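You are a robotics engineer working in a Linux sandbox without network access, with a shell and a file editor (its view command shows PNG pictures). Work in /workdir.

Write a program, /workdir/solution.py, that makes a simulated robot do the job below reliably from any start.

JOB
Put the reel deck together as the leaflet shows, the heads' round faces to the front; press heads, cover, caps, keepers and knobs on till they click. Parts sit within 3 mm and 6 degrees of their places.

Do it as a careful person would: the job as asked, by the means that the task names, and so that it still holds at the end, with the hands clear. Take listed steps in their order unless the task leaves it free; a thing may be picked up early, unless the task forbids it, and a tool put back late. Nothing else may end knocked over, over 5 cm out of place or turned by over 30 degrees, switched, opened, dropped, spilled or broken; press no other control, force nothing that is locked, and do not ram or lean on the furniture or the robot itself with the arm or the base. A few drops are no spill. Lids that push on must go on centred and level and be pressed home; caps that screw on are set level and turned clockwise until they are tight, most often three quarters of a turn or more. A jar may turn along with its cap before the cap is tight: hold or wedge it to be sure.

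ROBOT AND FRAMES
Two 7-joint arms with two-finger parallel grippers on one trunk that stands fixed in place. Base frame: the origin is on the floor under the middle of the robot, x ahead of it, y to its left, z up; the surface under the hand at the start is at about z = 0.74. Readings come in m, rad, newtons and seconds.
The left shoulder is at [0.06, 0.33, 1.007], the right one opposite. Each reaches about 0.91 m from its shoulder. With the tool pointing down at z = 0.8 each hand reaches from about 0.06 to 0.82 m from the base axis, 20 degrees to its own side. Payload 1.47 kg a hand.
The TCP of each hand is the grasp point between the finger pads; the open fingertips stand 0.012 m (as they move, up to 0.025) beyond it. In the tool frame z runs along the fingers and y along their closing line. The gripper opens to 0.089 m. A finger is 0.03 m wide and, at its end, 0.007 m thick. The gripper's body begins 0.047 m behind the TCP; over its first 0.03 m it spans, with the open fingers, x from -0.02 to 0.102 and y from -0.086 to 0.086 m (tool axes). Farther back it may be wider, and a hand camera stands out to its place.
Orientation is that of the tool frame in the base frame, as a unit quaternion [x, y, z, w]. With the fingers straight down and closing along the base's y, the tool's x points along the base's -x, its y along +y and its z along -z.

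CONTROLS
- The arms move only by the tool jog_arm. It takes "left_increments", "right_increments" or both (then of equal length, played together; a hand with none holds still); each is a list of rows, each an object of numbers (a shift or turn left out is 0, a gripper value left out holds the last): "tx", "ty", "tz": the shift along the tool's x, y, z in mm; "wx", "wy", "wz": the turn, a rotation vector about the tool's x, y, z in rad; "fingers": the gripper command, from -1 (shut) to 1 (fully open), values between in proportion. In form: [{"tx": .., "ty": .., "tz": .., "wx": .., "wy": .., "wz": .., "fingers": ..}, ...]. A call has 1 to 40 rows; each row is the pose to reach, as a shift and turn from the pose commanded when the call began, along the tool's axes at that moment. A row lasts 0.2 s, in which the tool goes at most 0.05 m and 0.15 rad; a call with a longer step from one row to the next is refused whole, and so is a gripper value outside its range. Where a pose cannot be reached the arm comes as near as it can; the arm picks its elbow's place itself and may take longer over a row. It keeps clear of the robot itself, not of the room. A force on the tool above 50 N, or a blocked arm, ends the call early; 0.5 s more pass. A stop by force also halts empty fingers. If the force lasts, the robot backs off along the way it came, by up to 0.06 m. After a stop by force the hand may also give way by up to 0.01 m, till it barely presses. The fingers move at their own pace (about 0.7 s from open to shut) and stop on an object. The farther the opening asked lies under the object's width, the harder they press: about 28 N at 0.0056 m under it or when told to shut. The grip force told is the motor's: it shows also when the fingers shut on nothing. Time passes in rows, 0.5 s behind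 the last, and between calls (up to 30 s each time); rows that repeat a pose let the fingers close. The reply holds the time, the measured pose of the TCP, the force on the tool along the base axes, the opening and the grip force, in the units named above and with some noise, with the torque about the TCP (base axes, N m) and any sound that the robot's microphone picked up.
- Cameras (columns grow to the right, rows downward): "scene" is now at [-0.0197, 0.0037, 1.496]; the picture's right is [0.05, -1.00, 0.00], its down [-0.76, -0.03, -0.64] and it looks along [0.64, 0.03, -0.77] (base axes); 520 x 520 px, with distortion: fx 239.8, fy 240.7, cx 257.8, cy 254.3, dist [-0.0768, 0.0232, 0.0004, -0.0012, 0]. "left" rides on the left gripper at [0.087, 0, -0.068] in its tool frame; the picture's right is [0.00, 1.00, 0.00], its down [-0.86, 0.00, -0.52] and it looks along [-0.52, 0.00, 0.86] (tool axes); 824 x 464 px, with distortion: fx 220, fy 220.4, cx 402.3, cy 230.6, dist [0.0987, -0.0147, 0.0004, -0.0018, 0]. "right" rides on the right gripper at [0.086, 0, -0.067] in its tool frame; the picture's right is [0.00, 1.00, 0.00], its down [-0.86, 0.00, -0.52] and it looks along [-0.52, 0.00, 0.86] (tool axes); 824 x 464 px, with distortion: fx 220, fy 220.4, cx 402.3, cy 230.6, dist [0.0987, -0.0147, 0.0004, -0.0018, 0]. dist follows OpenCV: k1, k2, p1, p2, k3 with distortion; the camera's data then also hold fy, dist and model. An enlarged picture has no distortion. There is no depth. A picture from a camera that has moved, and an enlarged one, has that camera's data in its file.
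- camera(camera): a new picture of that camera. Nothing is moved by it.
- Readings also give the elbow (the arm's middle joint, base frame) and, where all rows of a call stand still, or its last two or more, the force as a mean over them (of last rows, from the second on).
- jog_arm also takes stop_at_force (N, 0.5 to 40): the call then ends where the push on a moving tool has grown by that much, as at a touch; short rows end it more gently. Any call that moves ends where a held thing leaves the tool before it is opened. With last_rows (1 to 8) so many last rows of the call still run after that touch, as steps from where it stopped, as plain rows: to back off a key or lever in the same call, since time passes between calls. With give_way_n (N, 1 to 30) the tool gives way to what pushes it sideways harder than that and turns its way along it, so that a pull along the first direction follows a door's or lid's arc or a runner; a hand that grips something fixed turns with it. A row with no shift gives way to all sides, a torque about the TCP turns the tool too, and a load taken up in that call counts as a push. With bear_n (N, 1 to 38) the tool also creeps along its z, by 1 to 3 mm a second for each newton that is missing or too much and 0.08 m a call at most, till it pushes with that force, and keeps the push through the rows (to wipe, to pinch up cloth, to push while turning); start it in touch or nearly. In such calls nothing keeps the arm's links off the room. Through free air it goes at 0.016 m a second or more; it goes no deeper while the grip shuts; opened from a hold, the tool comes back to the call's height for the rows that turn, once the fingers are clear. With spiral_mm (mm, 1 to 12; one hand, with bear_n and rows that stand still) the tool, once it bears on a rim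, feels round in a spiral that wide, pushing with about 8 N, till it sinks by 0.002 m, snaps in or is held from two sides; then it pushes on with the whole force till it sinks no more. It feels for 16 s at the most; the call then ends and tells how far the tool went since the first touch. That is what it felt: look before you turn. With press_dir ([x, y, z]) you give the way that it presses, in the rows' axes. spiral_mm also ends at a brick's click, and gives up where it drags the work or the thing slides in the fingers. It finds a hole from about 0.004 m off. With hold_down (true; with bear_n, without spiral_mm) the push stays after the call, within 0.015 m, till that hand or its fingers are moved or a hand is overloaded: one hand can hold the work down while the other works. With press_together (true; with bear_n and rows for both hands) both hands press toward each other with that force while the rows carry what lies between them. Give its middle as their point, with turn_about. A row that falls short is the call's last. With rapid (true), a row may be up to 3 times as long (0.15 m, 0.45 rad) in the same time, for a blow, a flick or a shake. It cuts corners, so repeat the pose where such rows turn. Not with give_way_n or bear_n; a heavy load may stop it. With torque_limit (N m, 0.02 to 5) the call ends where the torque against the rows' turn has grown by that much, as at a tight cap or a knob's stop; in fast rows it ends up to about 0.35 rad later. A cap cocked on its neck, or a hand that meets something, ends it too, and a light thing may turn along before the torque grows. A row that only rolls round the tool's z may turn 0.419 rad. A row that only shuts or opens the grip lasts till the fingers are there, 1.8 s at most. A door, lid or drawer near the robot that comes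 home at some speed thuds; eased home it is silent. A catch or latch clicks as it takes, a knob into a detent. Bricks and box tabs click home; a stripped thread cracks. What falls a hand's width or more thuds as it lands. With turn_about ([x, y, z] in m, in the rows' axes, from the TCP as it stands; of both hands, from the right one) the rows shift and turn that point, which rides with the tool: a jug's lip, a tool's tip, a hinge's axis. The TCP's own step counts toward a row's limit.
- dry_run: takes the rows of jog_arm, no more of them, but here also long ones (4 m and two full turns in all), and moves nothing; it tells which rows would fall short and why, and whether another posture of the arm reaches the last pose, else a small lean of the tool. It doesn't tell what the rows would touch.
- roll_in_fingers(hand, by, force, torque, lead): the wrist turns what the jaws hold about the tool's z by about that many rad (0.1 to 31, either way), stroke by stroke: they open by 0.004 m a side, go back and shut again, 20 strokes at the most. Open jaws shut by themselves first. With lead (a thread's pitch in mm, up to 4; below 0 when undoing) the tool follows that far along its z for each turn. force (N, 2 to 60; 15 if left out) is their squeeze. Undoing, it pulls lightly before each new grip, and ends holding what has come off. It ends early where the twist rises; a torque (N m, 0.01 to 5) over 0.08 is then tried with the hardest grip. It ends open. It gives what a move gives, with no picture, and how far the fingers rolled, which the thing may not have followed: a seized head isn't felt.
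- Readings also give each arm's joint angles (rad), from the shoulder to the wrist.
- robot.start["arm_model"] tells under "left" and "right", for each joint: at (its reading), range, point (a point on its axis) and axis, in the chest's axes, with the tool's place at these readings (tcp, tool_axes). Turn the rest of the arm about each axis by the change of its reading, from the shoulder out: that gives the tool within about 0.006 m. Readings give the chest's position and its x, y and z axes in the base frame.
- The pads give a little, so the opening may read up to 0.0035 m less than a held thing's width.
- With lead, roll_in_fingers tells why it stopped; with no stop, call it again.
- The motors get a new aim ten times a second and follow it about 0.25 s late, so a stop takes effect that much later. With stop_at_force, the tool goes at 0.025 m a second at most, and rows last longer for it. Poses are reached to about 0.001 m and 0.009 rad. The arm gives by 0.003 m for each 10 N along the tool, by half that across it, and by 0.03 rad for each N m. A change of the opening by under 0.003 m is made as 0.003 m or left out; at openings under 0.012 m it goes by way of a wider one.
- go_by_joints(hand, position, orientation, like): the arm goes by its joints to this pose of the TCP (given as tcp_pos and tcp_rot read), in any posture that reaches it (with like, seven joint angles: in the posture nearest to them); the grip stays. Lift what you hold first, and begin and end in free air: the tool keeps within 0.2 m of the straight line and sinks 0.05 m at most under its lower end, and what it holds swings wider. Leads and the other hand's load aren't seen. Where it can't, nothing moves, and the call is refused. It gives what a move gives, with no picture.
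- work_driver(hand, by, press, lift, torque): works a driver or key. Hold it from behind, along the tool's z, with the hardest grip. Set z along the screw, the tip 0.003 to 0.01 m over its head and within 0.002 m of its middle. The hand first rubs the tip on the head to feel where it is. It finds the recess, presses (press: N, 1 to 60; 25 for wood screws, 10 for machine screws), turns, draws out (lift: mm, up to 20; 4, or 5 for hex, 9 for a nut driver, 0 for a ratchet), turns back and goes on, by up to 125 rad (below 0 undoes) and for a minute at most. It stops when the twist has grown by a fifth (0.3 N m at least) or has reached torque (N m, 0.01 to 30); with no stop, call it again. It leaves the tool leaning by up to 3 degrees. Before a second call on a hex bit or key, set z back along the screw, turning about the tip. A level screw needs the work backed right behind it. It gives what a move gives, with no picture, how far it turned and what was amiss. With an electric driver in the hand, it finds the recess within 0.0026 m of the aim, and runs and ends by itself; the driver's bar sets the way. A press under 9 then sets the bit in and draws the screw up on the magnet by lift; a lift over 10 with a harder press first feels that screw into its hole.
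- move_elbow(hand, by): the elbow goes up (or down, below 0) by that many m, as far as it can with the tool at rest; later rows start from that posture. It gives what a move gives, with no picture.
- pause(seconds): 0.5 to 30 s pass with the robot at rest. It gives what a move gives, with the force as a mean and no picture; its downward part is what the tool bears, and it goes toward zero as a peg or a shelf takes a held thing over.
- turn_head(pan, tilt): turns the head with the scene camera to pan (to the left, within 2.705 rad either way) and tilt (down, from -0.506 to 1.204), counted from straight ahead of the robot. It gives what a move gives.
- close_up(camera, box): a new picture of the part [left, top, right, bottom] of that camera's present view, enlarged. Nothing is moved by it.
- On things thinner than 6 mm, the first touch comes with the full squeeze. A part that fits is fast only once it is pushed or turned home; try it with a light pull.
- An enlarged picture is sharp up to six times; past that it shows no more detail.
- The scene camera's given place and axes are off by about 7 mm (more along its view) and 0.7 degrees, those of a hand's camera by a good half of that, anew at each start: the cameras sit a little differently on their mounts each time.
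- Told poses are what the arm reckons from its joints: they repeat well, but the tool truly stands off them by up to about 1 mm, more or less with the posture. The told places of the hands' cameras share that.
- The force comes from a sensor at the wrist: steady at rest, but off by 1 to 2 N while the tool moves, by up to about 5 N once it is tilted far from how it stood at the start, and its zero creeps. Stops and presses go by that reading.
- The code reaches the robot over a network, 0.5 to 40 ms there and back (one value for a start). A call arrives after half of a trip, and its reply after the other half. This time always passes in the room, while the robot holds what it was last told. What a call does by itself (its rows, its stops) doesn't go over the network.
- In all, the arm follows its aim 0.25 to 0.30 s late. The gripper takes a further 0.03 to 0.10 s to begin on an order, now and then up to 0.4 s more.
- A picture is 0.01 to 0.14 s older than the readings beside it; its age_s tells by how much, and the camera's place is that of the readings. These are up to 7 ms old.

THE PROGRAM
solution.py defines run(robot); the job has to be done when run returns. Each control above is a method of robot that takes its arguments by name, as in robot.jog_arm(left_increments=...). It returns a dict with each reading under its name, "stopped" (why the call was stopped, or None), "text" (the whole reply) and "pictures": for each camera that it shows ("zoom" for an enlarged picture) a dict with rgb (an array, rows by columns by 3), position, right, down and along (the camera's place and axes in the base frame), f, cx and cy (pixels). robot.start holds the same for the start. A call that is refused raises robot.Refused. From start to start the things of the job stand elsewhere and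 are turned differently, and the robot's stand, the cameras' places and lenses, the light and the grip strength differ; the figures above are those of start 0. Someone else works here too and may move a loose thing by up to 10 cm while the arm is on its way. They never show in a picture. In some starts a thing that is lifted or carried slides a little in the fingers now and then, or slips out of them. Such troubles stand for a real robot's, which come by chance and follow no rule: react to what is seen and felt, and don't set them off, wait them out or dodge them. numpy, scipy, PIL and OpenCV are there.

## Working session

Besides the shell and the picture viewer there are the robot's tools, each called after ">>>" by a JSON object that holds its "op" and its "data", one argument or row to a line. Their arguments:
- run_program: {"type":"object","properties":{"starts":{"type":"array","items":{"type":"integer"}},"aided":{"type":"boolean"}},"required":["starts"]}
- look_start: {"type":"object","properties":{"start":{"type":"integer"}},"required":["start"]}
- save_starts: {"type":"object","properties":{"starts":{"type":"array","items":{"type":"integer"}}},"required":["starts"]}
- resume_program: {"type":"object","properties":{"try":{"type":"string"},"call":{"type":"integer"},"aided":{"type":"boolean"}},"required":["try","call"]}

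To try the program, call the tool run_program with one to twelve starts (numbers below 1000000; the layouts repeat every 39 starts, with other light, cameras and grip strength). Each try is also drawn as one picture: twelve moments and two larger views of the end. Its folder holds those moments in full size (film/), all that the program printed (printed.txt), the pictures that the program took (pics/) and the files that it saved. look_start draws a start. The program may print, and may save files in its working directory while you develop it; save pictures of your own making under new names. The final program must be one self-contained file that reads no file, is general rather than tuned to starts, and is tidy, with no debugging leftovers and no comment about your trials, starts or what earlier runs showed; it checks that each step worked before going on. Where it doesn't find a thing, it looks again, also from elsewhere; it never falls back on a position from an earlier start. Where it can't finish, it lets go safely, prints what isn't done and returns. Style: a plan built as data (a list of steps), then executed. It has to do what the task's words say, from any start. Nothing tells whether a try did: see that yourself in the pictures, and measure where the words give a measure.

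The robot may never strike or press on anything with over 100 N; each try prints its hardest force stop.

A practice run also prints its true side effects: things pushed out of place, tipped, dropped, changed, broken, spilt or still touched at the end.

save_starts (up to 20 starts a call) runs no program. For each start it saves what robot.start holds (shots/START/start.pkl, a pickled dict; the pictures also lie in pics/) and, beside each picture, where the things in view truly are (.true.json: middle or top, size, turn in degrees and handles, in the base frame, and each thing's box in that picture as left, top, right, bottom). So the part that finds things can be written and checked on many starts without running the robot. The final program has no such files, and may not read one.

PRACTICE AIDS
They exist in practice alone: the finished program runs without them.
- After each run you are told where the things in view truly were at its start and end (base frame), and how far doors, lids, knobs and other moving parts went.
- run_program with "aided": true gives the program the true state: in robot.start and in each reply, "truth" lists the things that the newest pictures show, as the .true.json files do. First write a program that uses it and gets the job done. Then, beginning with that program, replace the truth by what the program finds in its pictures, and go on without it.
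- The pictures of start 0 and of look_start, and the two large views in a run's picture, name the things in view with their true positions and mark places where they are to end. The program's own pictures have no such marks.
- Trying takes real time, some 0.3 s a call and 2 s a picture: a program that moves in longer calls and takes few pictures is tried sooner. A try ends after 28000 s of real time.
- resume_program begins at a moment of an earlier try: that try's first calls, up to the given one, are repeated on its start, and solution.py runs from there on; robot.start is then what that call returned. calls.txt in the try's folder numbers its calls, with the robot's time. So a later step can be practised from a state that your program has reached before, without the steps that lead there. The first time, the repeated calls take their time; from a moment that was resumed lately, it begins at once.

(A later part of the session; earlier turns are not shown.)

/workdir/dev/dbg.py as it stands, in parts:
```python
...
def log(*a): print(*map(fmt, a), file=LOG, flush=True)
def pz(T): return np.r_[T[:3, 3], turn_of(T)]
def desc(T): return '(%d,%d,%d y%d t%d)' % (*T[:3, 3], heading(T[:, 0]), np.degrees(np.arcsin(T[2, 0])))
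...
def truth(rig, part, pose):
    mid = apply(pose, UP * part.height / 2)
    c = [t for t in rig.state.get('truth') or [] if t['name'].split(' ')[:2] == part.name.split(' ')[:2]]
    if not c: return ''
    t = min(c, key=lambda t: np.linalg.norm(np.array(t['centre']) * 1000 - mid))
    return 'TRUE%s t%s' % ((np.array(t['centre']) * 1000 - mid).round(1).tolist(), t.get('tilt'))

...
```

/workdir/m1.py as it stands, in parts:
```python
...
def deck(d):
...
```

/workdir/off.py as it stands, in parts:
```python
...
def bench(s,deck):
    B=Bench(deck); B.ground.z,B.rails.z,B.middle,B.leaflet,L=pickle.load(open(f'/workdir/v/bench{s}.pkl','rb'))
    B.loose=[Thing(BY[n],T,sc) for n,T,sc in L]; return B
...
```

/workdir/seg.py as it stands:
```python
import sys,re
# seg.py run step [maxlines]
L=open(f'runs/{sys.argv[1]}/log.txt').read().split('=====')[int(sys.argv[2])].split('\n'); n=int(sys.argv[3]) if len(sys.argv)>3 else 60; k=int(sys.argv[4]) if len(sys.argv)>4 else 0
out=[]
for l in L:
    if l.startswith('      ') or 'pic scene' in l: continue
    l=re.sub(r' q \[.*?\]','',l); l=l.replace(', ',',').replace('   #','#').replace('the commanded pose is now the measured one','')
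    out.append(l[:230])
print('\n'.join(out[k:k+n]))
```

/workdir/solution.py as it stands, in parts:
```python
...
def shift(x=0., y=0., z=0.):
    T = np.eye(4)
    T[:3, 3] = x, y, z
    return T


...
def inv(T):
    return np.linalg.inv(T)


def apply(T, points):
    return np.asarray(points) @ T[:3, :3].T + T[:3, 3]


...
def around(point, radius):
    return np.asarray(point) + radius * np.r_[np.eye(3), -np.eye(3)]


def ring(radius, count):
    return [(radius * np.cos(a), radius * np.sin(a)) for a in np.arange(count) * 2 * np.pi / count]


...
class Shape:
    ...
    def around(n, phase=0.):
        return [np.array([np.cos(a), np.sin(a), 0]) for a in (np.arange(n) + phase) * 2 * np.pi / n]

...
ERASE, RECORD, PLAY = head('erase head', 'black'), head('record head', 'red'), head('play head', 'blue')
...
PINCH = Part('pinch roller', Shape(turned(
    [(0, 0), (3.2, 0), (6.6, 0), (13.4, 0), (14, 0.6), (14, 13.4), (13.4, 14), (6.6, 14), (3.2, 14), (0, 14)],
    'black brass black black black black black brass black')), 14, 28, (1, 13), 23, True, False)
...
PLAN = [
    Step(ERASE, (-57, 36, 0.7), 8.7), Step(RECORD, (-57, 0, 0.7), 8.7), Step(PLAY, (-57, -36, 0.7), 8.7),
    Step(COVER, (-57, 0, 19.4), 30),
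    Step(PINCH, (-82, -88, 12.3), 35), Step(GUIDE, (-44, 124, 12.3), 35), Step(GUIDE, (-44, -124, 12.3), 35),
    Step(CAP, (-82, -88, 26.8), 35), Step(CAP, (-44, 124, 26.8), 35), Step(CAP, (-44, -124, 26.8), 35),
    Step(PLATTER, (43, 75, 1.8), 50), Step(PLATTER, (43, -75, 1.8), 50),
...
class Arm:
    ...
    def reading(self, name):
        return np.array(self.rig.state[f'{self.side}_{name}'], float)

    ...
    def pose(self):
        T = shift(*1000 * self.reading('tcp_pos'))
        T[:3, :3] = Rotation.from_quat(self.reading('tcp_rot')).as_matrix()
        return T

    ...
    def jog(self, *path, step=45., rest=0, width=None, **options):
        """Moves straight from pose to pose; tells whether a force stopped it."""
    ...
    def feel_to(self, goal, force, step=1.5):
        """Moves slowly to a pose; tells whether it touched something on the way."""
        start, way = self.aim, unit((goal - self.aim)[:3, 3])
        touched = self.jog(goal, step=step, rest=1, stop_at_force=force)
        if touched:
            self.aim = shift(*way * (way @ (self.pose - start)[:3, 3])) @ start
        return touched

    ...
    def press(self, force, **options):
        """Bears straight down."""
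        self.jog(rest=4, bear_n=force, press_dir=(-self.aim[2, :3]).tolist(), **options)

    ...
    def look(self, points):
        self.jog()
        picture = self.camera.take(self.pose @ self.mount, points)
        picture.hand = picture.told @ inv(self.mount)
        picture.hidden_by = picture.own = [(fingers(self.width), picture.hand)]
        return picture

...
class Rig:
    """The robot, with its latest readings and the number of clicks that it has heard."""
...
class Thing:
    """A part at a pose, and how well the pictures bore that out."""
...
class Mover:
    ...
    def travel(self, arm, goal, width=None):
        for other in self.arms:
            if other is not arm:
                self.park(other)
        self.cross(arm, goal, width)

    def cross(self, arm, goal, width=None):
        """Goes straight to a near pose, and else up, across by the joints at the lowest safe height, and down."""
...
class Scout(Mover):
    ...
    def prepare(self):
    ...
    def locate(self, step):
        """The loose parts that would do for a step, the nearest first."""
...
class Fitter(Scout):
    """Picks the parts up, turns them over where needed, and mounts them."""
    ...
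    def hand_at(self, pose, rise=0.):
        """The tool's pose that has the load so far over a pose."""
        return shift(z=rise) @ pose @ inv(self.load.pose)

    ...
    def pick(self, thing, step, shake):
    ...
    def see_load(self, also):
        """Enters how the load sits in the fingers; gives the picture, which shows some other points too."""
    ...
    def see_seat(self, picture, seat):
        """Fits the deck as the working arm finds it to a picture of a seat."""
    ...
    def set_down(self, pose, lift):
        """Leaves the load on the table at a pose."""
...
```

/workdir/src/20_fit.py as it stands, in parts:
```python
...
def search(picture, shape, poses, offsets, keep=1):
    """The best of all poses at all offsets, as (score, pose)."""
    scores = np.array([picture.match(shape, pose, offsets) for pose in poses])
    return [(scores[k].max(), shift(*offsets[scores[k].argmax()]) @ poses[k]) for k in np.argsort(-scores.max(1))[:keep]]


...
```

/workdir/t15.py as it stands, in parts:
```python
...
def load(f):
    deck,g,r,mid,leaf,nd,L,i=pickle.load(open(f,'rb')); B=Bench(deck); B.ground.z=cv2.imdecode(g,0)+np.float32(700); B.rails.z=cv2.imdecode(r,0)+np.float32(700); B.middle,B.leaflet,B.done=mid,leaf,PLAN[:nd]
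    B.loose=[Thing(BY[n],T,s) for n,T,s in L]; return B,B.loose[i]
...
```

```bash
cd /workdir
cat > dev/e8.py <<'E'

OUT = open('out.txt', 'w')
def out(*a, **k): print(*map(fmt, a), file=OUT, flush=True, **k)
def tr(rig, name, near=None):
    c = [t for t in rig.state.get('truth') or [] if name in t['name']]
    if near is not None: c.sort(key=lambda t: np.linalg.norm(np.array(t['centre']) * 1000 - near))
    return c[0] if c else None
def wrench(arm): return np.r_[arm.reading('force'), 1000 * arm.reading('moment')]
def probe(self, step):
    arm, part, entry = self.move.arm, step.part, step.entry - step.seat[2]
    spot = inv(self.bench.deck) @ self.move.end
    hand = lambda rise, x=0., y=0.: shift(x, y) @ self.hand_at(arm.deck @ spot, rise)
    self.travel(arm, hand(entry + 12))
    self.see_seat(self.see_load(around(apply(arm.deck, step.seat), 45)), step.seat)
    out('==', part.name, arm.side, desc(hand(0)), 'deck', pz(arm.deck), tr(self.rig, 'deck'), truth(self.rig, part, arm.pose @ self.load.pose))
    for k in range(3):
        arm.jog(rest=4); out('rest', wrench(arm))
    for x, y in ring(1.6, 4) + [(2.2, 2.2), (-2.2, 2.2), (-2.2, -2.2), (2.2, -2.2)] + ring(5, 2):
        arm.jog(hand(entry + 4, x, y), rest=4); w0 = wrench(arm)
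        t = arm.feel_to(hand(entry - 3, x, y), 4); p1 = arm.pose; w1 = wrench(arm) - w0
        arm.jog(shift(z=-4) @ arm.aim, step=2, rest=4); w = wrench(arm) - w0
        foot = (arm.pose @ self.load.pose)[:3, 3]; r = foot - arm.pose[:3, 3]; F = w[:3]; M = w[3:] - np.cross(r, F)
        out('off', np.array([x, y]), t, (p1 - hand(entry))[:3, 3], (arm.pose - hand(entry))[:3, 3], 'w', w.round(1), 'contact', np.array([-M[1], M[0]]) / F[2])
        arm.jog(shift(z=(hand(entry + 4) - arm.aim)[2, 3]) @ arm.aim)
    if part is PINCH:
        arm.jog(hand(entry + 4, 4, 0), rest=4); w0 = wrench(arm); arm.feel_to(hand(entry - 3, 4, 0), 4); a = arm.aim
        for k in range(6):
            arm.jog(shift(z=-1.5) @ arm.aim, rest=4); out('down', (k + 1) * 1.5, (arm.pose - hand(entry))[:3, 3], (wrench(arm) - w0).round(1)); arm.aim = shift(z=-1.5 * (k + 1)) @ a
        arm.jog(a, rest=4); arm.press(9); out('bear', (arm.pose - hand(entry))[:3, 3], (wrench(arm) - w0).round(1)); out(self.rig.state['text'])
        for k in range(8):
            arm.jog(shift(z=1. * (k > 0)) @ arm.aim, rest=4); out('up', k, (arm.pose - hand(entry))[:3, 3], (wrench(arm) - w0).round(1))
        arm.jog(shift(z=10) @ arm.aim); arm.aim = arm.pose
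    self.set_down(self.move.start, 0.5)
def run(robot):
    f = Fitter(Rig(robot)); f.prepare()
    e = f.locate(PLAN[0])[0]
    if e.tilt > 45:
        for k in range(5):
            e = f.locate(PLAN[0])[0]
            f.pick(e, PLAN[0], 0)
            if f.move.mounts:
                f.set_down(f.move.start, .5); break
            arm, part = f.move.arm, ERASE
            f.travel(arm, f.hand_at(f.move.end, 18)); pts = around(f.move.end[:3, 3] + [0, 0, 14], 40)
            arm.look(pts); log('X carried'); out('carried', desc(arm.pose), tr(f.rig, 'erase'), arm.width)
            out(arm.feel_to(f.hand_at(f.move.end, -0.5), 3, step=2), (arm.pose - f.hand_at(f.move.end))[:3, 3])
            arm.look(pts); log('X down'); out('down', tr(f.rig, 'erase'))
            thing = Thing(part, arm.pose @ f.load.pose)
            arm.jog(width=26); arm.look(pts); log('X open'); out('open', tr(f.rig, 'erase'))
            f.load = None; arm.jog(shift(z=40) @ arm.aim, step=20); arm.look(pts); log('X up'); out('up', tr(f.rig, 'erase'))
            f.bench.loose.append(thing)
        return
    for k in (2, 4, 16):
        step = PLAN[k]
        f.pick(f.locate(step)[0], step, 0)
        if f.move.mounts: probe(f, step)
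        else: f.set_down(f.move.end, f.move.lift)
E
cat src/[0-9]*.py dev/dbg.py dev/e8.py > solution.py; python -m py_compile solution.py
```

```text
(no output)
```

>>> {"op": "run_program", "data": {
  "starts": [1,4],
  "aided": true
}}

```text
start 1: the program crashed; ended at 208 s after 125 calls; force stops 0; side effects: none; picture: runs/016_start1/film.png
truly, at the start (base frame, m): reel deck middle [0.609, 0.109, 0.792], turned -95.0 degrees; reel platter middle [0.813, 0.348, 0.746], turned 160.0 degrees; full reel middle [0.65, 0.465, 0.76], turned -90.0 degrees; guide roller middle [0.55, 0.537, 0.756], turned -166.0 degrees; reel platter middle [0.693, -0.111, 0.755], turned -45.0 degrees; empty reel middle [0.65, -0.265, 0.76], turned -90.0 degrees; guide roller middle [0.46, 0.516, 0.756], turned 96.0 degrees; pinch roller middle [0.581, 0.369, 0.756], turned -133.0 degrees; reel keeper middle [0.495, 0.445, 0.758], turned -159.0 degrees; black knob middle [0.505, 0.557, 0.754], turned -27.0 degrees; reel keeper middle [0.412, -0.173, 0.758], turned 28.0 degrees; black knob middle [0.548, 0.481, 0.758], turned -145.0 degrees; roller cap middle [0.502, 0.325, 0.755], turned -145.0 degrees; roller cap middle [0.539, 0.431, 0.755], turned 171.0 degrees; roller cap middle [0.44, 0.324, 0.755], turned 66.0 degrees; erase head middle [0.53, -0.245, 0.765], turned -90.0 degrees
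truly, at the end (base frame, m): reel deck middle [0.609, 0.109, 0.792], turned -95.0 degrees; reel platter middle [0.813, 0.348, 0.746], turned 160.0 degrees; full reel middle [0.65, 0.465, 0.76], turned -90.0 degrees; guide roller middle [0.55, 0.537, 0.756], turned -166.0 degrees; reel platter middle [0.693, -0.111, 0.755], turned -45.0 degrees; empty reel middle [0.65, -0.265, 0.76], turned -90.0 degrees; guide roller middle [0.46, 0.516, 0.756], turned 96.0 degrees; pinch roller middle [0.553, 0.107, 0.811], turned 3.0 degrees; reel keeper middle [0.495, 0.445, 0.758], turned -159.0 degrees; black knob middle [0.505, 0.557, 0.754], turned -27.0 degrees; reel keeper middle [0.412, -0.173, 0.758], turned 28.0 degrees; black knob middle [0.548, 0.481, 0.758], turned -145.0 degrees; roller cap middle [0.502, 0.325, 0.755], turned -145.0 degrees; roller cap middle [0.539, 0.431, 0.755], turned 171.0 degrees; roller cap middle [0.44, 0.324, 0.755], turned 66.0 degrees; erase head middle [0.53, -0.245, 0.765], turned -90.0 degrees
Traceback (most recent call last):
  File "solution.py", line 1720, in run
    if f.move.mounts: probe(f, step)
                      ~~~~~^^^^^^^^^
  File "solution.py", line 1677, in probe
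    self.travel(arm, hand(entry + 12))
    ~~~~~~~~~~~^^^^^^^^^^^^^^^^^^^^^^^
  File "solution.py", line 1233, in travel
    self.cross(arm, goal, width)
    ~~~~~~~~~~^^^^^^^^^^^^^^^^^^
  File "solution.py", line 1255, in cross
    arm.swing_to(ends[1])
    ~~~~~~~~~~~~^^^^^^^^^
  File "solution.py", line 715, in swing_to
    raise Setback(stopped)
<run_path>.Setback: stopped (left hand): the held thing left the tool; the commanded pose is now the measured one

start 4: the program ran to its end; ended at 152 s after 94 calls; force stops 0; side effects: none; picture: runs/016_start4/film.png
truly, at the start (base frame, m): reel deck middle [0.616, 0.107, 0.792], turned -96.0 degrees; reel platter middle [0.836, 0.374, 0.746], turned -145.0 degrees; full reel middle [0.7, 0.465, 0.76], turned -90.0 degrees; guide roller middle [0.571, 0.503, 0.756], turned -64.0 degrees; reel platter middle [0.735, -0.129, 0.755], turned -88.0 degrees; empty reel middle [0.705, -0.265, 0.76], turned -88.0 degrees; guide roller middle [0.541, 0.385, 0.756], turned -34.0 degrees; pinch roller middle [0.487, 0.302, 0.756], turned 166.0 degrees; reel keeper middle [0.618, 0.329, 0.758], turned 57.0 degrees; black knob middle [0.587, 0.381, 0.758], turned 52.0 degrees; reel keeper middle [0.475, -0.135, 0.758], turned -156.0 degrees; black knob middle [0.489, 0.481, 0.758], turned 92.0 degrees; roller cap middle [0.499, 0.436, 0.755], turned -69.0 degrees; roller cap middle [0.598, 0.434, 0.755], turned -2.0 degrees; roller cap middle [0.529, 0.577, 0.746], turned 125.0 degrees; erase head middle [0.586, -0.288, 0.758], turned -79.0 degrees
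truly, at the end (base frame, m): reel deck middle [0.616, 0.107, 0.792], turned -96.0 degrees; reel platter middle [0.836, 0.374, 0.746], turned -145.0 degrees; full reel middle [0.7, 0.465, 0.76], turned -90.0 degrees; guide roller middle [0.571, 0.503, 0.756], turned -64.0 degrees; reel platter middle [0.735, -0.129, 0.755], turned -88.0 degrees; empty reel middle [0.705, -0.265, 0.76], turned -88.0 degrees; guide roller middle [0.541, 0.385, 0.756], turned -34.0 degrees; pinch roller middle [0.487, 0.302, 0.756], turned 166.0 degrees; reel keeper middle [0.618, 0.329, 0.758], turned 57.0 degrees; black knob middle [0.587, 0.381, 0.758], turned 52.0 degrees; reel keeper middle [0.475, -0.135, 0.758], turned -156.0 degrees; black knob middle [0.489, 0.481, 0.758], turned 92.0 degrees; roller cap middle [0.499, 0.436, 0.755], turned -69.0 degrees; roller cap middle [0.598, 0.434, 0.755], turned -2.0 degrees; roller cap middle [0.529, 0.577, 0.746], turned 125.0 degrees; erase head middle [0.455, 0.089, 0.754], turned 30.0 degrees
```

```bash
cd /workdir; cat runs/016_start1/out.txt | cut -c1-260; cat runs/016_start4/out.txt | cut -c1-300; tail -12 runs/016_start1/log.txt | cut -c1-200
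```

```text
== play head right (548,78,831 y-94 t0) deck [606.88, 109.03, 795.01, 0.01, 0.06, -5.23] {'name': 'reel deck', 'centre': [0.609, 0.109, 0.792], 'size': [0.3, 0.22, 0.105], 'yaw': -95.0, 'tilt': 0, 'foot_top_z': [0.74, 0.845]} 
rest [0.0, -0.4, -0.8, 40.0, 20.0, 0.0]
rest [-0.1, -0.4, -0.8, 40.0, -10.0, 0.0]
rest [-0.1, -0.3, -0.6, 50.0, -10.0, -10.0]
off [1.6, 0.0] True [1.07, -0.21, -0.66] [1.07, -0.21, -0.66] w [-2.7, -2.4, 6.0, -70.0, 120.0, 10.0] contact [-2.94, 2.79]
off [0.0, 1.6] True [1.57, 1.59, 0.14] [1.77, 1.79, 0.14] w [-2.4, -2.4, 6.2, 40.0, 40.0, -10.0] contact [8.34, 20.41]
off [-1.6, 0.0] True [-0.43, -0.31, -0.66] [-0.33, -0.21, -0.86] w [-1.8, -2.6, 7.0, -10.0, 100.0, 10.0] contact [-4.23, 11.93]
off [-0.0, -1.6] False [-0.33, -1.61, -0.86] [-0.03, -0.91, -1.76] w [-2.3, -1.5, 7.1, -80.0, 100.0, 10.0] contact [-1.43, -3.52]
off [2.2, 2.2] True [2.97, 2.49, 0.44] [3.17, 2.69, 0.44] w [-2.3, -1.6, 6.2, -90.0, -10.0, -10.0] contact [15.93, -5.12]
off [-2.2, 2.2] True [-2.13, 1.79, 0.54] [-1.93, 1.99, 0.44] w [-1.9, -1.4, 7.0, -120.0, 90.0, 0.0] contact [-2.05, -9.79]
off [-2.2, -2.2] True [-2.23, -1.91, 0.24] [-2.03, -1.71, 0.24] w [-2.1, -1.2, 6.8, -150.0, 80.0, -10.0] contact [0.36, -15.54]
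off [2.2, -2.2] True [2.17, -2.21, 0.54] [2.37, -2.01, 0.44] w [-2.2, -1.6, 6.5, -90.0, 20.0, -10.0] contact [10.09, -4.87]
off [5.0, 0.0] True [4.67, -0.71, 0.54] [4.97, -0.51, 0.44] w [-1.3, -1.3, 6.3, -110.0, 170.0, -10.0] contact [-18.47, -9.89]
off [-5.0, 0.0] True [-4.83, 0.19, 0.64] [-4.53, 0.49, 0.54] w [-2.0, -1.5, 6.0, -100.0, 50.0, -10.0] contact [4.61, -7.6]
carried (444,106,794 y119 t-39) {'name': 'erase head', 'centre': [0.455, 0.088, 0.773], 'size': [0.02, 0.018, 0.028], 'yaw': 30.0, 'tilt': 0, 'foot_top_z': [0.759, 0.787]} 20.10
False [0.1, -0.12, -0.44]
down {'name': 'erase head', 'centre': [0.455, 0.088, 0.755], 'size': [0.02, 0.018, 0.028], 'yaw': 30.0, 'tilt': 0, 'foot_top_z': [0.741, 0.769]}
open {'name': 'erase head', 'centre': [0.455, 0.088, 0.754], 'size': [0.02, 0.018, 0.028], 'yaw': 30.0, 'tilt': 0, 'foot_top_z': [0.74, 0.768]}
up {'name': 'erase head', 'centre': [0.455, 0.088, 0.754], 'size': [0.02, 0.018, 0.028], 'yaw': 30.0, 'tilt': 0, 'foot_top_z': [0.74, 0.768]}
   #116 196.7 go_ l  [579.7, 368.0, 821.0] F [-0.1, -0.1, 0.3] w33.5 q [-0.1, 0.4, 0.0, 2.0, -0.0, 0.8, -2.4] 
   #117 197.7 jog l  [580.1, 367.9, 805.4] F [-0.1, -0.2, 0.3] w33.5 q [-0.1, 0.4, 0.0, 2.0, -0.0, 0.7, -2.4] 
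   #118 198.4 jog l  [580.0, 367.9, 805.6] F [0.0, -0.2, 0.3] w33.5 q [-0.1, 0.4, 0.0, 2.0, -0.0, 0.7, -2.4] 
   #119 pic left
hover 0.87 0.63 [0.02, 0.66, 0.78] [-0.0, 0.0, 1.91]
   #120 199.5 jog l  [580.6, 368.9, 790.8] F [-0.1, -0.3, 0.2] w33.5 q [-0.1, 0.4, 0.0, 2.0, -0.0, 0.7, -2.4] 
   #121 201.3 jog l stop_a=5 [580.1, 368.8, 775.9] F [0.0, -0.1, 0.3] w33.5 q [-0.1, 0.5, 0.0, 2.0, -0.0, 0.7, -2.4] 
at grasp [-0.12, 0.09, -0.36]
   #122 202.3 jog l  [580.3, 368.8, 776.2] F [-0.3, -0.3, 0.4] w28.0 q [-0.1, 0.5, 0.0, 2.0, -0.0, 0.7, -2.4] 
   #123 203.3 jog l  [579.9, 368.7, 790.6] F [-0.2, -0.3, 0.0] w28.0 q [-0.1, 0.4, -0.0, 2.0, 0.0, 0.7, -2.4] 
   #124 204.8 jog l  [580.0, 368.7, 880.9] F [-0.3, -0.3, 0.0] w28.0 q [-0.1, 0.3, 0.0, 2.0, 0.0, 0.9, -2.4] 
   #125 208.2 go_ l  [551.7, 97.2, 882.6] F [0.2, 1.8, -0.2] w0.0 q [0.5, 0.3, -0.1, 1.9, 0.0, 0.9, 0.1] stopped (left hand): the held thing left the tool; the commanded pose is now the measured one
```

```bash
cd /workdir; sed -n '/    def insert/,/    def recover/p' runs/013_start0/solution.py; grep -h -B1 -A2 "spiral=" runs/013_start*/log.txt | sed -E 's/ q \[[^]]*\]//; s/, /,/g' | cut -c1-250 | head -80
```

```text
    def insert(self, step):
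        """Threads the load on to its pin or into its socket, and presses it home if it clicks."""
        arm, lift, entry = self.move.arm, self.move.lift, step.entry - step.seat[2]
        spot = inv(self.bench.deck) @ self.move.end

        def hand(rise):
            return self.hand_at(arm.deck @ spot, rise)

        def risen():
            log('foot', arm.pose[:3, 3] - hand(0)[:3, 3])  #D
            return arm.pose[2, 3] - hand(0)[2, 3]

        self.travel(arm, hand(entry + 12))
        for _ in range(4):
            picture = self.see_load(around(apply(arm.deck, step.seat), 45))
            self.see_seat(picture, arm, step.seat)
            if not arm.is_at(hand(entry + 12), 5):
                arm.reach(hand(entry + 12))
                continue
            arm.reach(hand(entry + 4))
            arm.feel_to(hand(lift - 1 if lift < 0.5 else lift), 6)
            if risen() > entry - 2.5:
                arm.press(10, spiral_mm=2.5)
                arm.feel_to(shift(z=min(lift - risen(), 0) - 0.5) @ arm.aim, 6)
            if risen() < entry - 2.5:
                return arm.press(23) if step.part.clicks else None
            arm.jog(shift(z=12) @ arm.aim)
        raise Setback(f'the {step.part.name} does not go on')

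    def standing_proud(self, step, pose):
        """How far a part stands over its seat, by a look."""
        arm, part = self.move.arm, step.part
        picture = arm.look(np.r_[apply(pose, part.shape.skin), around(pose[:3, 3], 45)])
        picture.own.append((part.shape, pose))
        self.see_seat(picture, arm, step.seat)
        picture.own.pop()
        picture.behind(self.bench.mounted(arm.deck), pose[:3, 3], part.shape.radius)
        seat = placed(pose, (arm.deck @ inv(self.bench.deck) @ pose)[:3, 3])
        heights = np.arange(-1, step.entry - step.seat[2], 0.5)[:, None] * UP
        score, guess = search(picture.coarse(seat[:3, 3], 0.5), part.shape, [seat], heights)[0]
        found, _ = fit_pose([picture], part.shape, guess, (1, 0.6, 0.4, 0.4), (0.1, 0.1, 2, 0.5, 0.5, 1))
        log('proud', found[2, 3] - seat[2, 3], score, agreement(picture, part, found), self.rig.clicks, truth(self.rig, part, seat))  #D
        if max(score, agreement(picture, part, found)) < 0.4:
            raise Lost(f'the {part.name} is not on its seat')
        return found[2, 3] - seat[2, 3]

    def push_home(self, step, proud):
        """Presses on a part with the lowest spot of the fingertips."""
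        arm, part = self.move.arm, step.part
        width, slope = 0 if part.clicks else 11, arm.pose[2, 0]
        tip = apply(placed(arm.pose, 0), [-15 * np.sign(slope) * (abs(slope) > 0.08), 0, fingertip(width)])
        top = apply(arm.deck, step.seat) + UP * (part.height + max(proud, 0))
        above = arm.aim
        arm.jog(shift(z=10) @ above, width=width)
        arm.reach(placed(above, top - tip + 4 * UP))
        arm.press(34 if part.clicks else 12)
        arm.jog(shift(z=20) @ arm.aim)
        arm.jog(above, width=part.width + 2 * GAP, rest=3)

    def mount(self, step):
        clicks, pose = self.rig.clicks, self.move.end
        self.insert(step)
        self.let_go()
        for pushes in range(4):
            proud = self.standing_proud(step, pose)
            if step.part.clicks and self.rig.clicks == clicks:
                home = pushes > 1 and proud < 1
            else:
                home = proud < (2 if step.part.clicks else 1.5)
            if home:
                return self.bench.done.append(step)
            self.push_home(step, proud)
        raise Setback(f'the {step.part.name} does not go home')

    def recover(self):
foot [0.93,0.36,7.74]
   #85 150.6 jog r bear_n=10 spiral=2.5 [532.6,51.5,833.2] F [0.7,0.4,0.4] w18.0 the right tool went since the first touch: [-0.0012,-0.0023,-0.006] | heard: snap | stopped in row 5 (right hand): it sank and bears again,or is held from two sides; the
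foot [-0.47,-2.24,1.64]
   #86 151.6 jog r stop_a=6 [532.6,51.6,833.2] F [-1.1,-0.8,3.4] w18.0 
--
foot [1.1,0.47,5.8]
   #287 592.6 jog r bear_n=10 spiral=2.5 [533.1,-20.4,836.4] F [1.9,5.1,3.5] w18.0 the right tool went since the first touch: [-0.0005,-0.0007,-0.0024]
foot [0.8,-0.33,3.4]
   #288 593.6 jog r stop_a=6 [533.1,-20.5,836.4] F [-0.1,-0.1,-0.5] w18.0 stopped in row 2 (right hand): the force on the tool changed by as much as was asked; the commanded pose now l
--
foot [0.58,-0.2,11.38]
   #602 977.3 jog l bear_n=10 spiral=2.5 [635.1,89.8,860.9] F [-0.7,0.7,1.6] w21.6 the left tool went since the first touch: [0.0005,0.0003,0.0001] | stopped in row 5 (left hand): it sank and bears again,or is held from two sides; the commanded pose 
foot [1.18,0.6,1.78]
   #603 978.4 jog l stop_a=6 [635.0,89.8,861.0] F [-0.2,0.7,0.8] w21.6 stopped in row 2 (left hand): the force on the tool changed by as much as was asked; the commanded pose now li
--
foot [0.77,0.19,12.11]
   #659 1052.0 jog l bear_n=10 spiral=2.5 [502.1,139.4,826.3] F [0.5,1.3,1.9] w22.9 the left tool went since the first touch: [-0.0006,0.0011,-0.0103] | stopped in row 5 (left hand): it sank and bears again,or is held from two sides; the commanded po
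foot [0.07,1.39,1.81]
   #660 1053.0 jog l stop_a=6 [502.5,139.1,826.3] F [-0.6,1.7,4.5] w22.9 
--
foot [0.85,-0.09,12.53]
   #690 1101.8 jog l bear_n=10 spiral=2.5 [502.2,-106.3,833.2] F [-0.5,-0.6,6.0] w22.3 the left tool went since the first touch: [0.0006,0.0032,-0.0033]
foot [1.55,3.01,8.93]
   #691 1102.9 jog l stop_a=6 [501.8,-105.3,833.2] F [-0.1,0.2,1.3] w22.3 stopped in row 3 (left hand): the force on the tool changed by as much as was asked; the commanded pose now li
--
foot [0.09,0.08,8.2]
   #63 114.5 jog r bear_n=10 spiral=2.5 [553.2,149.1,834.3] F [1.6,1.6,-3.0] w18.0 the right tool went since the first touch: [-0.0015,-0.0018,-0.0061] | stopped in row 5 (right hand): it sank and bears again,or is held from two sides; the commanded 
foot [-1.31,-1.92,2.3]
   #64 115.5 jog r stop_a=6 [553.3,149.1,834.3] F [-0.4,-0.4,1.1] w18.0 
--
foot [-0.34,0.05,7.43]
   #89 149.6 jog r bear_n=10 spiral=2.5 [549.7,113.5,835.7] F [0.3,0.0,0.6] w18.0 the right tool went since the first touch: [-0.0015,-0.0016,-0.0037] | stopped in row 5 (right hand): it sank and bears again,or is held from two sides; the commanded p
foot [-1.74,-1.65,3.63]
   #90 150.8 jog r stop_a=6 [549.8,113.5,835.7] F [0.2,0.0,0.2] w18.0 stopped in row 3 (right hand): the force on the tool changed by as much as was asked; the commanded pose now l
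--
foot [0.25,0.33,6.84]
   #115 186.2 jog r bear_n=10 spiral=2.5 [546.9,77.1,831.9] F [-0.1,0.8,0.5] w18.0 the right tool went since the first touch: [-0.0016,-0.0012,-0.0071] | heard: snap | stopped in row 5 (right hand): it sank and bears again,or is held from two sides; 
foot [-1.25,-0.87,-0.36]
   #116 187.2 jog r stop_a=6 [546.9,77.1,831.9] F [0.1,0.8,-0.4] w18.0 
--
foot [1.05,-0.32,23.27]
   #230 352.5 jog l bear_n=10 spiral=2.5 [552.2,-11.2,834.3] F [-3.5,4.8,9.0] w20.5 the left tool went since the first touch: [-0.0007,-0.0004,-0.0003]
foot [0.95,-0.82,0.27]
   #231 353.5 jog l stop_a=6 [552.3,-11.3,834.3] F [-3.4,4.9,8.9] w20.5 
--
foot [0.68,0.37,8.86]
   #283 416.9 jog l bear_n=10 spiral=2.5 [575.1,236.2,848.7] F [0.6,-0.6,1.1] w14.7 the left tool went since the first touch: [0.0021,0.0003,-0.008] | heard: snap | stopped in row 5 (left hand): it sank and bears again,or is held from two sides; the 
foot [2.78,0.47,0.26]
   #284 417.9 jog l stop_a=6 [575.1,236.2,848.7] F [-0.3,-0.4,2.5] w14.7 
--
foot [-0.19,0.24,49.14]
   #337 494.6 jog l bear_n=10 spiral=2.5 [655.9,181.7,826.7] F [0.0,-0.3,-0.2] w51.5 the left tool went since the first touch: [0.0018,-0.0017,-0.048] | stopped in row 5 (left hand): it sank and bears again,or is held from two sides; the commanded po
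foot [1.51,-1.36,1.24]
   #338 495.6 jog l stop_a=6 [656.0,181.6,826.7] F [-1.4,0.0,3.5] w51.5 
--
foot [0.42,-0.08,11.28]
   #558 796.2 jog l bear_n=10 spiral=2.5 [531.2,239.5,826.2] F [-0.3,0.0,1.7] w22.7 the left tool went since the first touch: [0.0012,-0.0001,0.0001] | stopped in row 5 (left hand): it sank and bears again,or is held from two sides; the commanded pos
foot [2.12,-0.28,1.28]
   #559 797.2 jog l stop_a=6 [531.5,239.5,826.1] F [-3.0,0.4,4.7] w22.7 
--
foot [0.8,-0.21,12.73]
   #589 842.4 jog l bear_n=10 spiral=2.5 [505.4,-15.7,827.2] F [0.3,0.1,1.3] w22.7 the left tool went since the first touch: [-0.0003,-0.0036,-0.0114] | stopped in row 5 (left hand): it sank and bears again,or is held from two sides; the commanded po
foot [0.6,-4.11,1.53]
   #590 843.4 jog l stop_a=6 [505.6,-15.8,827.2] F [-0.5,0.7,3.5] w22.7 
--
foot [-0.31,-0.35,8.14]
   #87 159.9 jog r bear_n=10 spiral=2.5 [651.1,-16.6,835.6] F [-0.2,0.1,1.0] w17.9 the right tool went since the first touch: [-0.0016,-0.0026,-0.0034] | stopped in row 5 (right hand): it sank and bears again,or is held from two sides; the commanded 
foot [-1.71,-3.25,4.74]
   #88 161.1 jog r stop_a=6 [651.1,-16.6,835.6] F [0.3,0.1,0.5] w17.9 stopped in row 3 (right hand): the force on the tool changed by as much as was asked; the commanded pose now l
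--
foot [-0.02,-0.59,8.52]
   #113 198.7 jog r bear_n=10 spiral=2.5 [652.6,-49.5,836.2] F [-0.4,-0.2,0.9] w17.9 the right tool went since the first touch: [0.0,-0.0006,-0.003] | stopped in row 5 (right hand): it sank and bears again,or is held from two sides; the commanded pos
foot [-0.02,-1.19,5.52]
   #114 199.8 jog r stop_a=6 [652.6,-49.5,836.2] F [0.3,0.1,0.2] w17.9 stopped in row 3 (right hand): the force on the tool changed by as much as was asked; the commanded pose now l
--
foot [0.91,0.6,9.52]
   #120 221.3 jog r bear_n=10 spiral=2.5 [651.8,-50.9,835.7] F [4.9,2.9,8.1] w17.9 the right tool went since the first touch: [-0.0035,-0.0037,-0.0043]
foot [-1.79,-2.5,5.12]
   #121 222.4 jog r stop_a=6 [651.5,-51.1,834.6] F [1.5,0.6,-0.8] w17.9 stopped in row 3 (right hand): the force on the tool changed by as much as was asked; the commanded pose now l
--
```

```bash
cd /workdir; python seg.py 015_start4 1 22 18 | cut -c1-150;  python seg.py 015_start13 1 90 | cut -c1-150 | grep -A7 "^set down"
```

```text
#56 105.4 jog r stop_a=5 [564.0,-291.9,779.1] F [0.1,0.0,0.6] w25.5 
at grasp [-0.4,-0.3,0.04]
#57 109.4 jog r  [564.0,-291.4,779.1] F [0.3,0.3,0.3] w20.1 
#58 110.5 jog r  [564.0,-291.5,797.8] F [0.1,0.1,0.3] w20.1 
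#59 112.6 jog r  [564.3,-292.3,930.2] F [0.3,0.1,0.5] w20.1 
   REFUSED go_by_joints go_by_joints was refused: it found no way there; nothing moved
   REFUSED go_by_joints go_by_joints was refused: it found no way there; nothing moved
#62 115.3 go_ r  [624.4,-166.9,892.6] F [0.2,-0.1,0.4] w20.1 
#63 117.0 go_ r  [589.6,-19.3,893.8] F [0.0,-0.5,0.1] w20.1 
#64 118.7 go_ r  [444.5,106.6,930.5] F [0.0,-0.4,0.5] w20.1 
#65 120.9 jog r  [444.0,106.8,795.2] F [-0.1,0.2,0.2] w20.1 
#66 123.9 jog r stop_a=3 [444.1,106.7,776.6] F [-0.2,-0.3,0.5] w20.1 
set down [0.13,-0.08,-0.62]
#67 125.1 jog r  [444.1,106.7,776.9] F [-0.2,-0.4,0.8] w25.8 
#68 126.7 jog r  [443.7,106.8,816.1] F [0.5,0.2,0.2] w25.8 
#69 128.2 jog r  [443.2,106.3,846.2] F [0.0,-0.7,0.3] w25.8 
#70 130.2 go_ r  [479.7,43.7,857.6] F [-0.3,-0.2,0.5] w25.8 
#71 131.2 jog r  [480.0,43.2,857.6] F [-0.2,0.1,0.2] w25.8 
#72 pic right
guesses 0.85/87 0.84/87 0.82/92 0.76/93 0.73/86 0.72/87
#73 134.5 jog r  [451.4,95.9,856.1] F [0.0,0.1,0.5] w25.8 
#74 136.0 jog r  [451.8,95.6,856.1] F [0.2,0.0,0.5] w25.8 
set down [-0.02,0.01,-0.38]
#66 161.3 jog r  [461.0,-113.5,772.1] F [0.7,-0.4,-0.1] w26.4 
#67 162.4 jog r  [461.0,-113.8,811.7] F [0.4,-0.3,0.0] w26.4 
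#68 163.7 jog r  [460.8,-113.9,826.8] F [0.9,-0.4,-0.2] w26.4 
#69 166.0 go_ r  [436.1,-96.5,851.7] F [0.4,-0.1,-0.6] w26.4 
#70 166.9 jog r  [436.1,-96.4,851.3] F [0.5,-0.2,-0.7] w26.4 
#71 pic right
guesses 0.74/88 0.69/85 0.67/86 0.65/87 0.53/88 0.53/90
--
set down [-0.14,-0.5,-0.68]
#92 216.3 jog r  [518.9,-376.7,779.1] F [0.6,0.3,0.9] w26.0 
#93 217.6 jog r  [518.6,-375.6,819.4] F [0.4,0.4,0.6] w26.0 
#94 219.0 jog r  [518.9,-376.5,849.5] F [0.6,0.3,0.6] w26.0 
#95 221.4 go_ r  [516.9,-447.9,860.2] F [0.0,0.0,-0.2] w26.0 
#96 222.4 jog r  [516.8,-447.7,860.0] F [-0.1,0.2,-0.1] w26.0 
#97 pic right
guesses 0.88/1 0.88/0 0.75/0 0.72/0 0.72/0 0.72/0
```

```bash
cd /workdir; sed -n '70,200p' off.py; cat runs/015_start9/pics/1079_zoom.json; grep -E "^(cal|survey)" runs/015_start9/log.txt runs/015_start13/log.txt | cut -c1-200; grep -E "^(seat|=====)" runs/015_start9/log.txt | tr '\n' ' ' | sed 's/=====/\n/g; s/seat//g; s/, /,/g' | cut -c1-330
```

```text
    V,th=data(s); C=pickle.load(open('/workdir/cal10.pkl','rb'))[s]
    for p in V:
        if p.side: p.pose=p.told@C[p.side][0]; p.white=np.float32(C[p.side][2])
        else: p.pose=p.told@C['scene']; p.white=np.float32(C['scene_white'])
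    D=C['left'][1]; P=[V[0]]+V[3:7]; F=C['scene']
    x,sup=fit(lambda x:[(p,p.told@F@corr(x),DECK,D) for p in P],[5,5,8,1,1,1],[4,3,2,1.5,1,1])
    for p in V[:9]: p.pose=p.told@F@corr(x)
    return V,th,D
BY={k.name:k for k in KIT}
def bench(s,deck):
    B=Bench(deck); B.ground.z,B.rails.z,B.middle,B.leaflet,L=pickle.load(open(f'/workdir/v/bench{s}.pkl','rb'))
    B.loose=[Thing(BY[n],T,sc) for n,T,sc in L]; return B
class FakeRobot:
    def __init__(self,s): self.start=pickle.load(open(f'/workdir/shots/{s}/start.pkl','rb'))
{"position": [0.5497, -0.0413, 0.9162], "right": [0.8447, -0.5353, 0.0044], "down": [-0.461, -0.7231, 0.5144], "along": [-0.2722, -0.4364, -0.8576], "f": 768.2, "cx": 395.6, "cy": 109.8, "age_s": 0.107}runs/015_start9/log.txt:cal left [-0.93, -0.03, -5.92, 0.13, 0.21, 0.37, -1.33, -0.36, -0.01, 0.0, 0.0, -0.68] 0.46
runs/015_start9/log.txt:cal right [0.83, 4.63, -1.5, -0.17, 0.01, 0.32, -1.4, -0.03, -0.0, 0.02, 0.04, 0.22] 0.48
runs/015_start9/log.txt:survey [598.05, 4.81, 795.0, 0.02, 0.04, -1.57] 
runs/015_start9/log.txt:cal left [0.07, 0.82, -5.75, -0.07, 0.09, -0.07, -0.55, -0.04, 0.0, -0.0, 0.0, -0.0] 0.38
runs/015_start9/log.txt:survey [597.81, 5.18, 795.0, -0.0, 0.0, -1.45] 
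runs/015_start9/log.txt:cal left [-0.46, 1.5, -5.55, 0.03, 0.29, -0.45, -0.59, 0.77, 0.0, 0.0, 0.0, 0.44] 0.40
runs/015_start9/log.txt:survey [597.77, 5.19, 795.0, 0.0, 0.0, -1.0] 
runs/015_start9/log.txt:cal left [-1.01, -0.45, -6.2, -0.37, 0.29, -0.06, -0.43, 0.64, 0.0, 0.01, 0.01, 0.11] 0.33
runs/015_start9/log.txt:survey [597.93, 5.04, 795.0, 0.01, 0.01, -1.33] 
runs/015_start9/log.txt:cal left [1.64, 0.05, -5.24, -0.16, -0.24, -0.26, -0.26, 1.02, 0.0, -0.01, 0.0, -0.04] 0.31
runs/015_start9/log.txt:survey [597.73, 5.02, 795.0, -0.01, 0.0, -1.47] 
runs/015_start9/log.txt:cal left [-1.62, 1.56, -5.34, 0.03, 0.28, 0.15, -0.05, 0.82, 0.0, 0.0, 0.0, -0.08] 0.33
runs/015_start9/log.txt:survey [598.33, 4.81, 795.0, 0.0, 0.0, -1.51] 
runs/015_start13/log.txt:cal left [0.29, -0.82, -1.91, -0.03, -0.58, 0.07, -0.43, -0.64, -0.0, 0.01, -0.01, -0.53] 0.40
runs/015_start13/log.txt:cal right [1.5, 2.54, 1.5, -0.52, 0.04, -0.64, -1.23, -0.31, -0.0, 0.01, 0.04, 0.67] 0.47
runs/015_start13/log.txt:survey [660.0, -98.94, 795.0, 0.01, 0.04, 0.01] 
runs/015_start13/log.txt:survey [660.0, -98.94, 795.0, 0.01, 0.04, 0.01] 
runs/015_start13/log.txt:cal left [1.42, 0.68, -0.95, 0.32, -0.82, 0.18, -0.19, -0.9, 0.0, 0.0, 0.0, -0.77] 0.41
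runs/015_start13/log.txt:survey [659.99, -100.9, 795.0, 0.0, 0.0, -0.73] 
runs/015_start13/log.txt:cal right [-0.15, 2.06, 1.29, -0.38, 0.08, -0.7, 0.25, -3.17, -0.0, 0.0, -0.01, 0.03] 0.44
runs/015_start13/log.txt:survey [660.89, -97.94, 795.0, 0.0, -0.01, 0.08]
runs/015_start13/log.txt:survey [660.89, -97.94, 795.0, 0.0, -0.01, 0.08]
runs/015_start13/log.txt:cal right [1.51, 1.78, 1.0, -0.44, -0.31, -0.38, 1.13, -0.88, -0.0, 0.01, -0.0, -0.42] 0.44
runs/015_start13/log.txt:survey [660.98, -97.68, 795.0, 0.01, -0.0, -0.37]
runs/015_start13/log.txt:survey [660.98, -97.68, 795.0, 0.01, -0.0, -0.37]
runs/015_start13/log.txt:cal right [1.07, 2.35, 0.9, -0.37, -0.22, -0.37, 0.08, 0.7, -0.0, 0.01, -0.01, -0.39] 0.47
runs/015_start13/log.txt:survey [661.03, -97.69, 795.0, 0.01, -0.01, -0.33]
runs/015_start13/log.txt:survey [661.03, -97.69, 795.0, 0.01, -0.01, -0.33]
runs/015_start13/log.txt:cal right [-0.41, 2.4, 0.77, -0.38, 0.04, -0.04, -0.89, 0.69, -0.0, 0.01, -0.01, -0.54] 0.41
runs/015_start13/log.txt:survey [660.97, -98.1, 795.0, 0.01, -0.01, -0.49] 

 erase head (-57,36,0.7) cpu 111  [-0.27,-0.34,0.04] 0.74  [-0.13,0.0,0.03] 0.78 
 record head (-57,0,0.7) cpu 128  [0.23,-0.06,0.02] 0.74  [0.13,0.09,0.03] 0.76  [0.31,-0.22,0.02] 0.77 
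 play head (-57,-36,0.7) cpu 160  [-0.19,0.3,-0.0] 0.70  [0.04,0.08,-0.03] 0.72  [0.04,-0.14,0.01] 0.69 
 head cover (-57,0,19.4) cpu 163  [-0.19,-0.37,0.03] 0.57  [-0.23,-0.39,0.02] 0.55 
 pinch roller (-82,-88,12.3) cpu 166  [1.3,-0.74,0.0] 0.50 
 guide roller (-44,124,12.3) cpu 170  [0.01,0.56,0.0] 0.27  [-0.25,-0.04,0.0] 0.27  [0.13,0.05,-0.0] 0.25  [-0.31,0.06,-0.01] 0.29 
 guide roller (-44,-124,12.3) cpu 176  [0.73,-0.02,-0.02] 0.57 
 roller cap (-82,-88,26.8) cpu 180  [-0.62,-0.48,0.02] 0.67 
 roller cap (-44,124,26.8) cpu 182  [-0.17,0.16,-0.0] 0.22  [0.12,-0.19,0.0] 0.24  [-0.05,0.12,-0.0] 0.23  [0.11,-0.16,-0.0] 0.24 
 roller cap (-44,-124,26.8) cpu 186  [0.45,0.99,0.01] 0.29 
 reel platter (43,75,1.8) cpu 188  [-0.27,0.62,0.03] 0.31  [-0.48,-0.47,-0.0] 0.28 
 reel platter (43,-75,1.8) cpu 191  [0.58,-0.36,0.01] 0.39 
 full reel (43,75,14) cpu 194  [0.23,0.25,0.0] 0.22  [0.3,0.02,-0.0] 0.21  [-0.07,-0.06,-0.0] 0.21 
 empty reel (43,-75,14) cpu 197  [-0.1,-0.18,0.0] 0.79 
 reel keeper (43,75,38) cpu 199  [-0.16,0.12,-0.02] 0.34  [-0.29,0.21,-0.0] 0.32  [-0.89,-0.21,-0.0] 0.64 
 reel keeper (43,-75,38) cpu 203  [0.0,-0.07,0.0] 0.54 
 black knob (-89,124,3.2) cpu 206  [-0.46,0.78,0.02] 0.48  [0.24,-0.0,-0.01] 0.55  [0.15,-0.02,-0.0] 0.54  [-0.57,-0.09,0.01] 0.55 
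 black knob (-89,-124,3.2) cpu 209  [0.07,0.19,-0.0] 0.08  [0.02,0.13,-0.0] 0.06  [0.1,0.07,-0.0] 0.07  [-0.03,0.18,-0.0] 0.07  [0.14,-0.02,-0.0] 0.25  [0.02,0.0,-0.0] 0.19  [-0.16,0.02,0.0] 0.20  [-0.11,0.01,0.0] 0.17  [0.0,-0.07,0.0] 0.05  [0.2,-0.13,0.0] 0.11  [-0.2,0.07,0.0] 0.06  [-0.22,0.09,0.0] 0.08  [0.94,0.49,0.02] 0.41
```

```bash
cd /workdir; cat > st.py <<'E'
import glob,re,sys,collections,numpy as np
S=collections.defaultdict(list); H=collections.defaultdict(list)
for f in sorted(glob.glob('runs/01[1-9]_*/log.txt')+glob.glob('runs/02*/log.txt')):
    part=None; ok=True
    for l in open(f):
        if l.startswith('====='): part=' '.join(l.split()[1:3])
        elif l.startswith('study') and part:
            m=re.search(r'TRUE\[(.*?)\]',l); d=np.linalg.norm(eval(m[1])) if m else 0; sc=float(l.split()[1]); ok=d<8
            S[part,ok].append(sc)
        elif l.startswith('hover') and part: H[part,ok].append(float(l.split()[1]))
for k in sorted(S): print(k,'study',np.sort(S[k])[[0,len(S[k])//10,len(S[k])//2,-1]],len(S[k]),'hover',np.sort(H[k])[:6] if H[k] else '', np.median(H[k]) if H[k] else '')
E
python st.py; python pp.py 015_start0 1 survey,guesses,hover 0.42 3,4,5,6,7,8,12,13,14,15
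```

```text
('black knob', np.True_) study [0.47 0.59 0.75 0.9 ] 34 hover [0.   0.32 0.34 0.4  0.45 0.46] 0.66
('empty reel', np.True_) study [0.56 0.56 0.75 0.77] 6 hover [0.59 0.61 0.73 0.77 0.77 0.77] 0.77
('erase head', np.False_) study [0.47 0.47 0.57 0.62] 8 hover [0.12 0.14 0.16 0.42 0.52 0.55] 0.29
('erase head', True) study [0.57 0.7  0.77 0.95] 60 hover [0.   0.42 0.42 0.45 0.49 0.49] 0.78
('full reel', np.True_) study [0.72 0.72 0.75 0.77] 5 hover [0.6  0.7  0.7  0.71 0.72] 0.7
('guide roller', np.False_) study [0.27 0.27 0.36 0.42] 4 hover  
('guide roller', np.True_) study [0.75 0.84 0.92 0.95] 18 hover [0.   0.68 0.74 0.75 0.76 0.76] 0.83
('head cover', True) study [0.76 0.76 0.81 0.82] 6 hover [0.66 0.75 0.77 0.78 0.78 0.79] 0.775
('pinch roller', np.True_) study [0.81 0.81 0.87 0.89] 9 hover [0.75 0.75 0.76 0.78 0.81 0.82] 0.825
('play head', True) study [0.91 0.91 0.92 0.93] 9 hover [0.73 0.78 0.79 0.8  0.82 0.82] 0.82
('record head', True) study [0.64 0.65 0.73 0.91] 19 hover [0.34 0.34 0.36 0.36 0.55 0.66] 0.67
('reel keeper', np.True_) study [0.75 0.77 0.83 0.86] 15 hover [0.72 0.79 0.79 0.8  0.8  0.8 ] 0.82
('reel platter', np.True_) study [0.78 0.82 0.92 0.94] 13 hover [0.86 0.87 0.87 0.87 0.87 0.89] 0.89
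('roller cap', np.True_) study [0.79 0.82 0.88 0.91] 16 hover [0.   0.66 0.73 0.75 0.78 0.8 ] 0.82
3 089_zoom.png; 4 164_zoom.png; 5 169_zoom.png; 6 182_zoom.png; 7 187_zoom.png; 8 192_zoom.png; 12 214_zoom.png; 13 219_zoom.png; 14 224_zoom.png; 15 239_zoom.png; 
```

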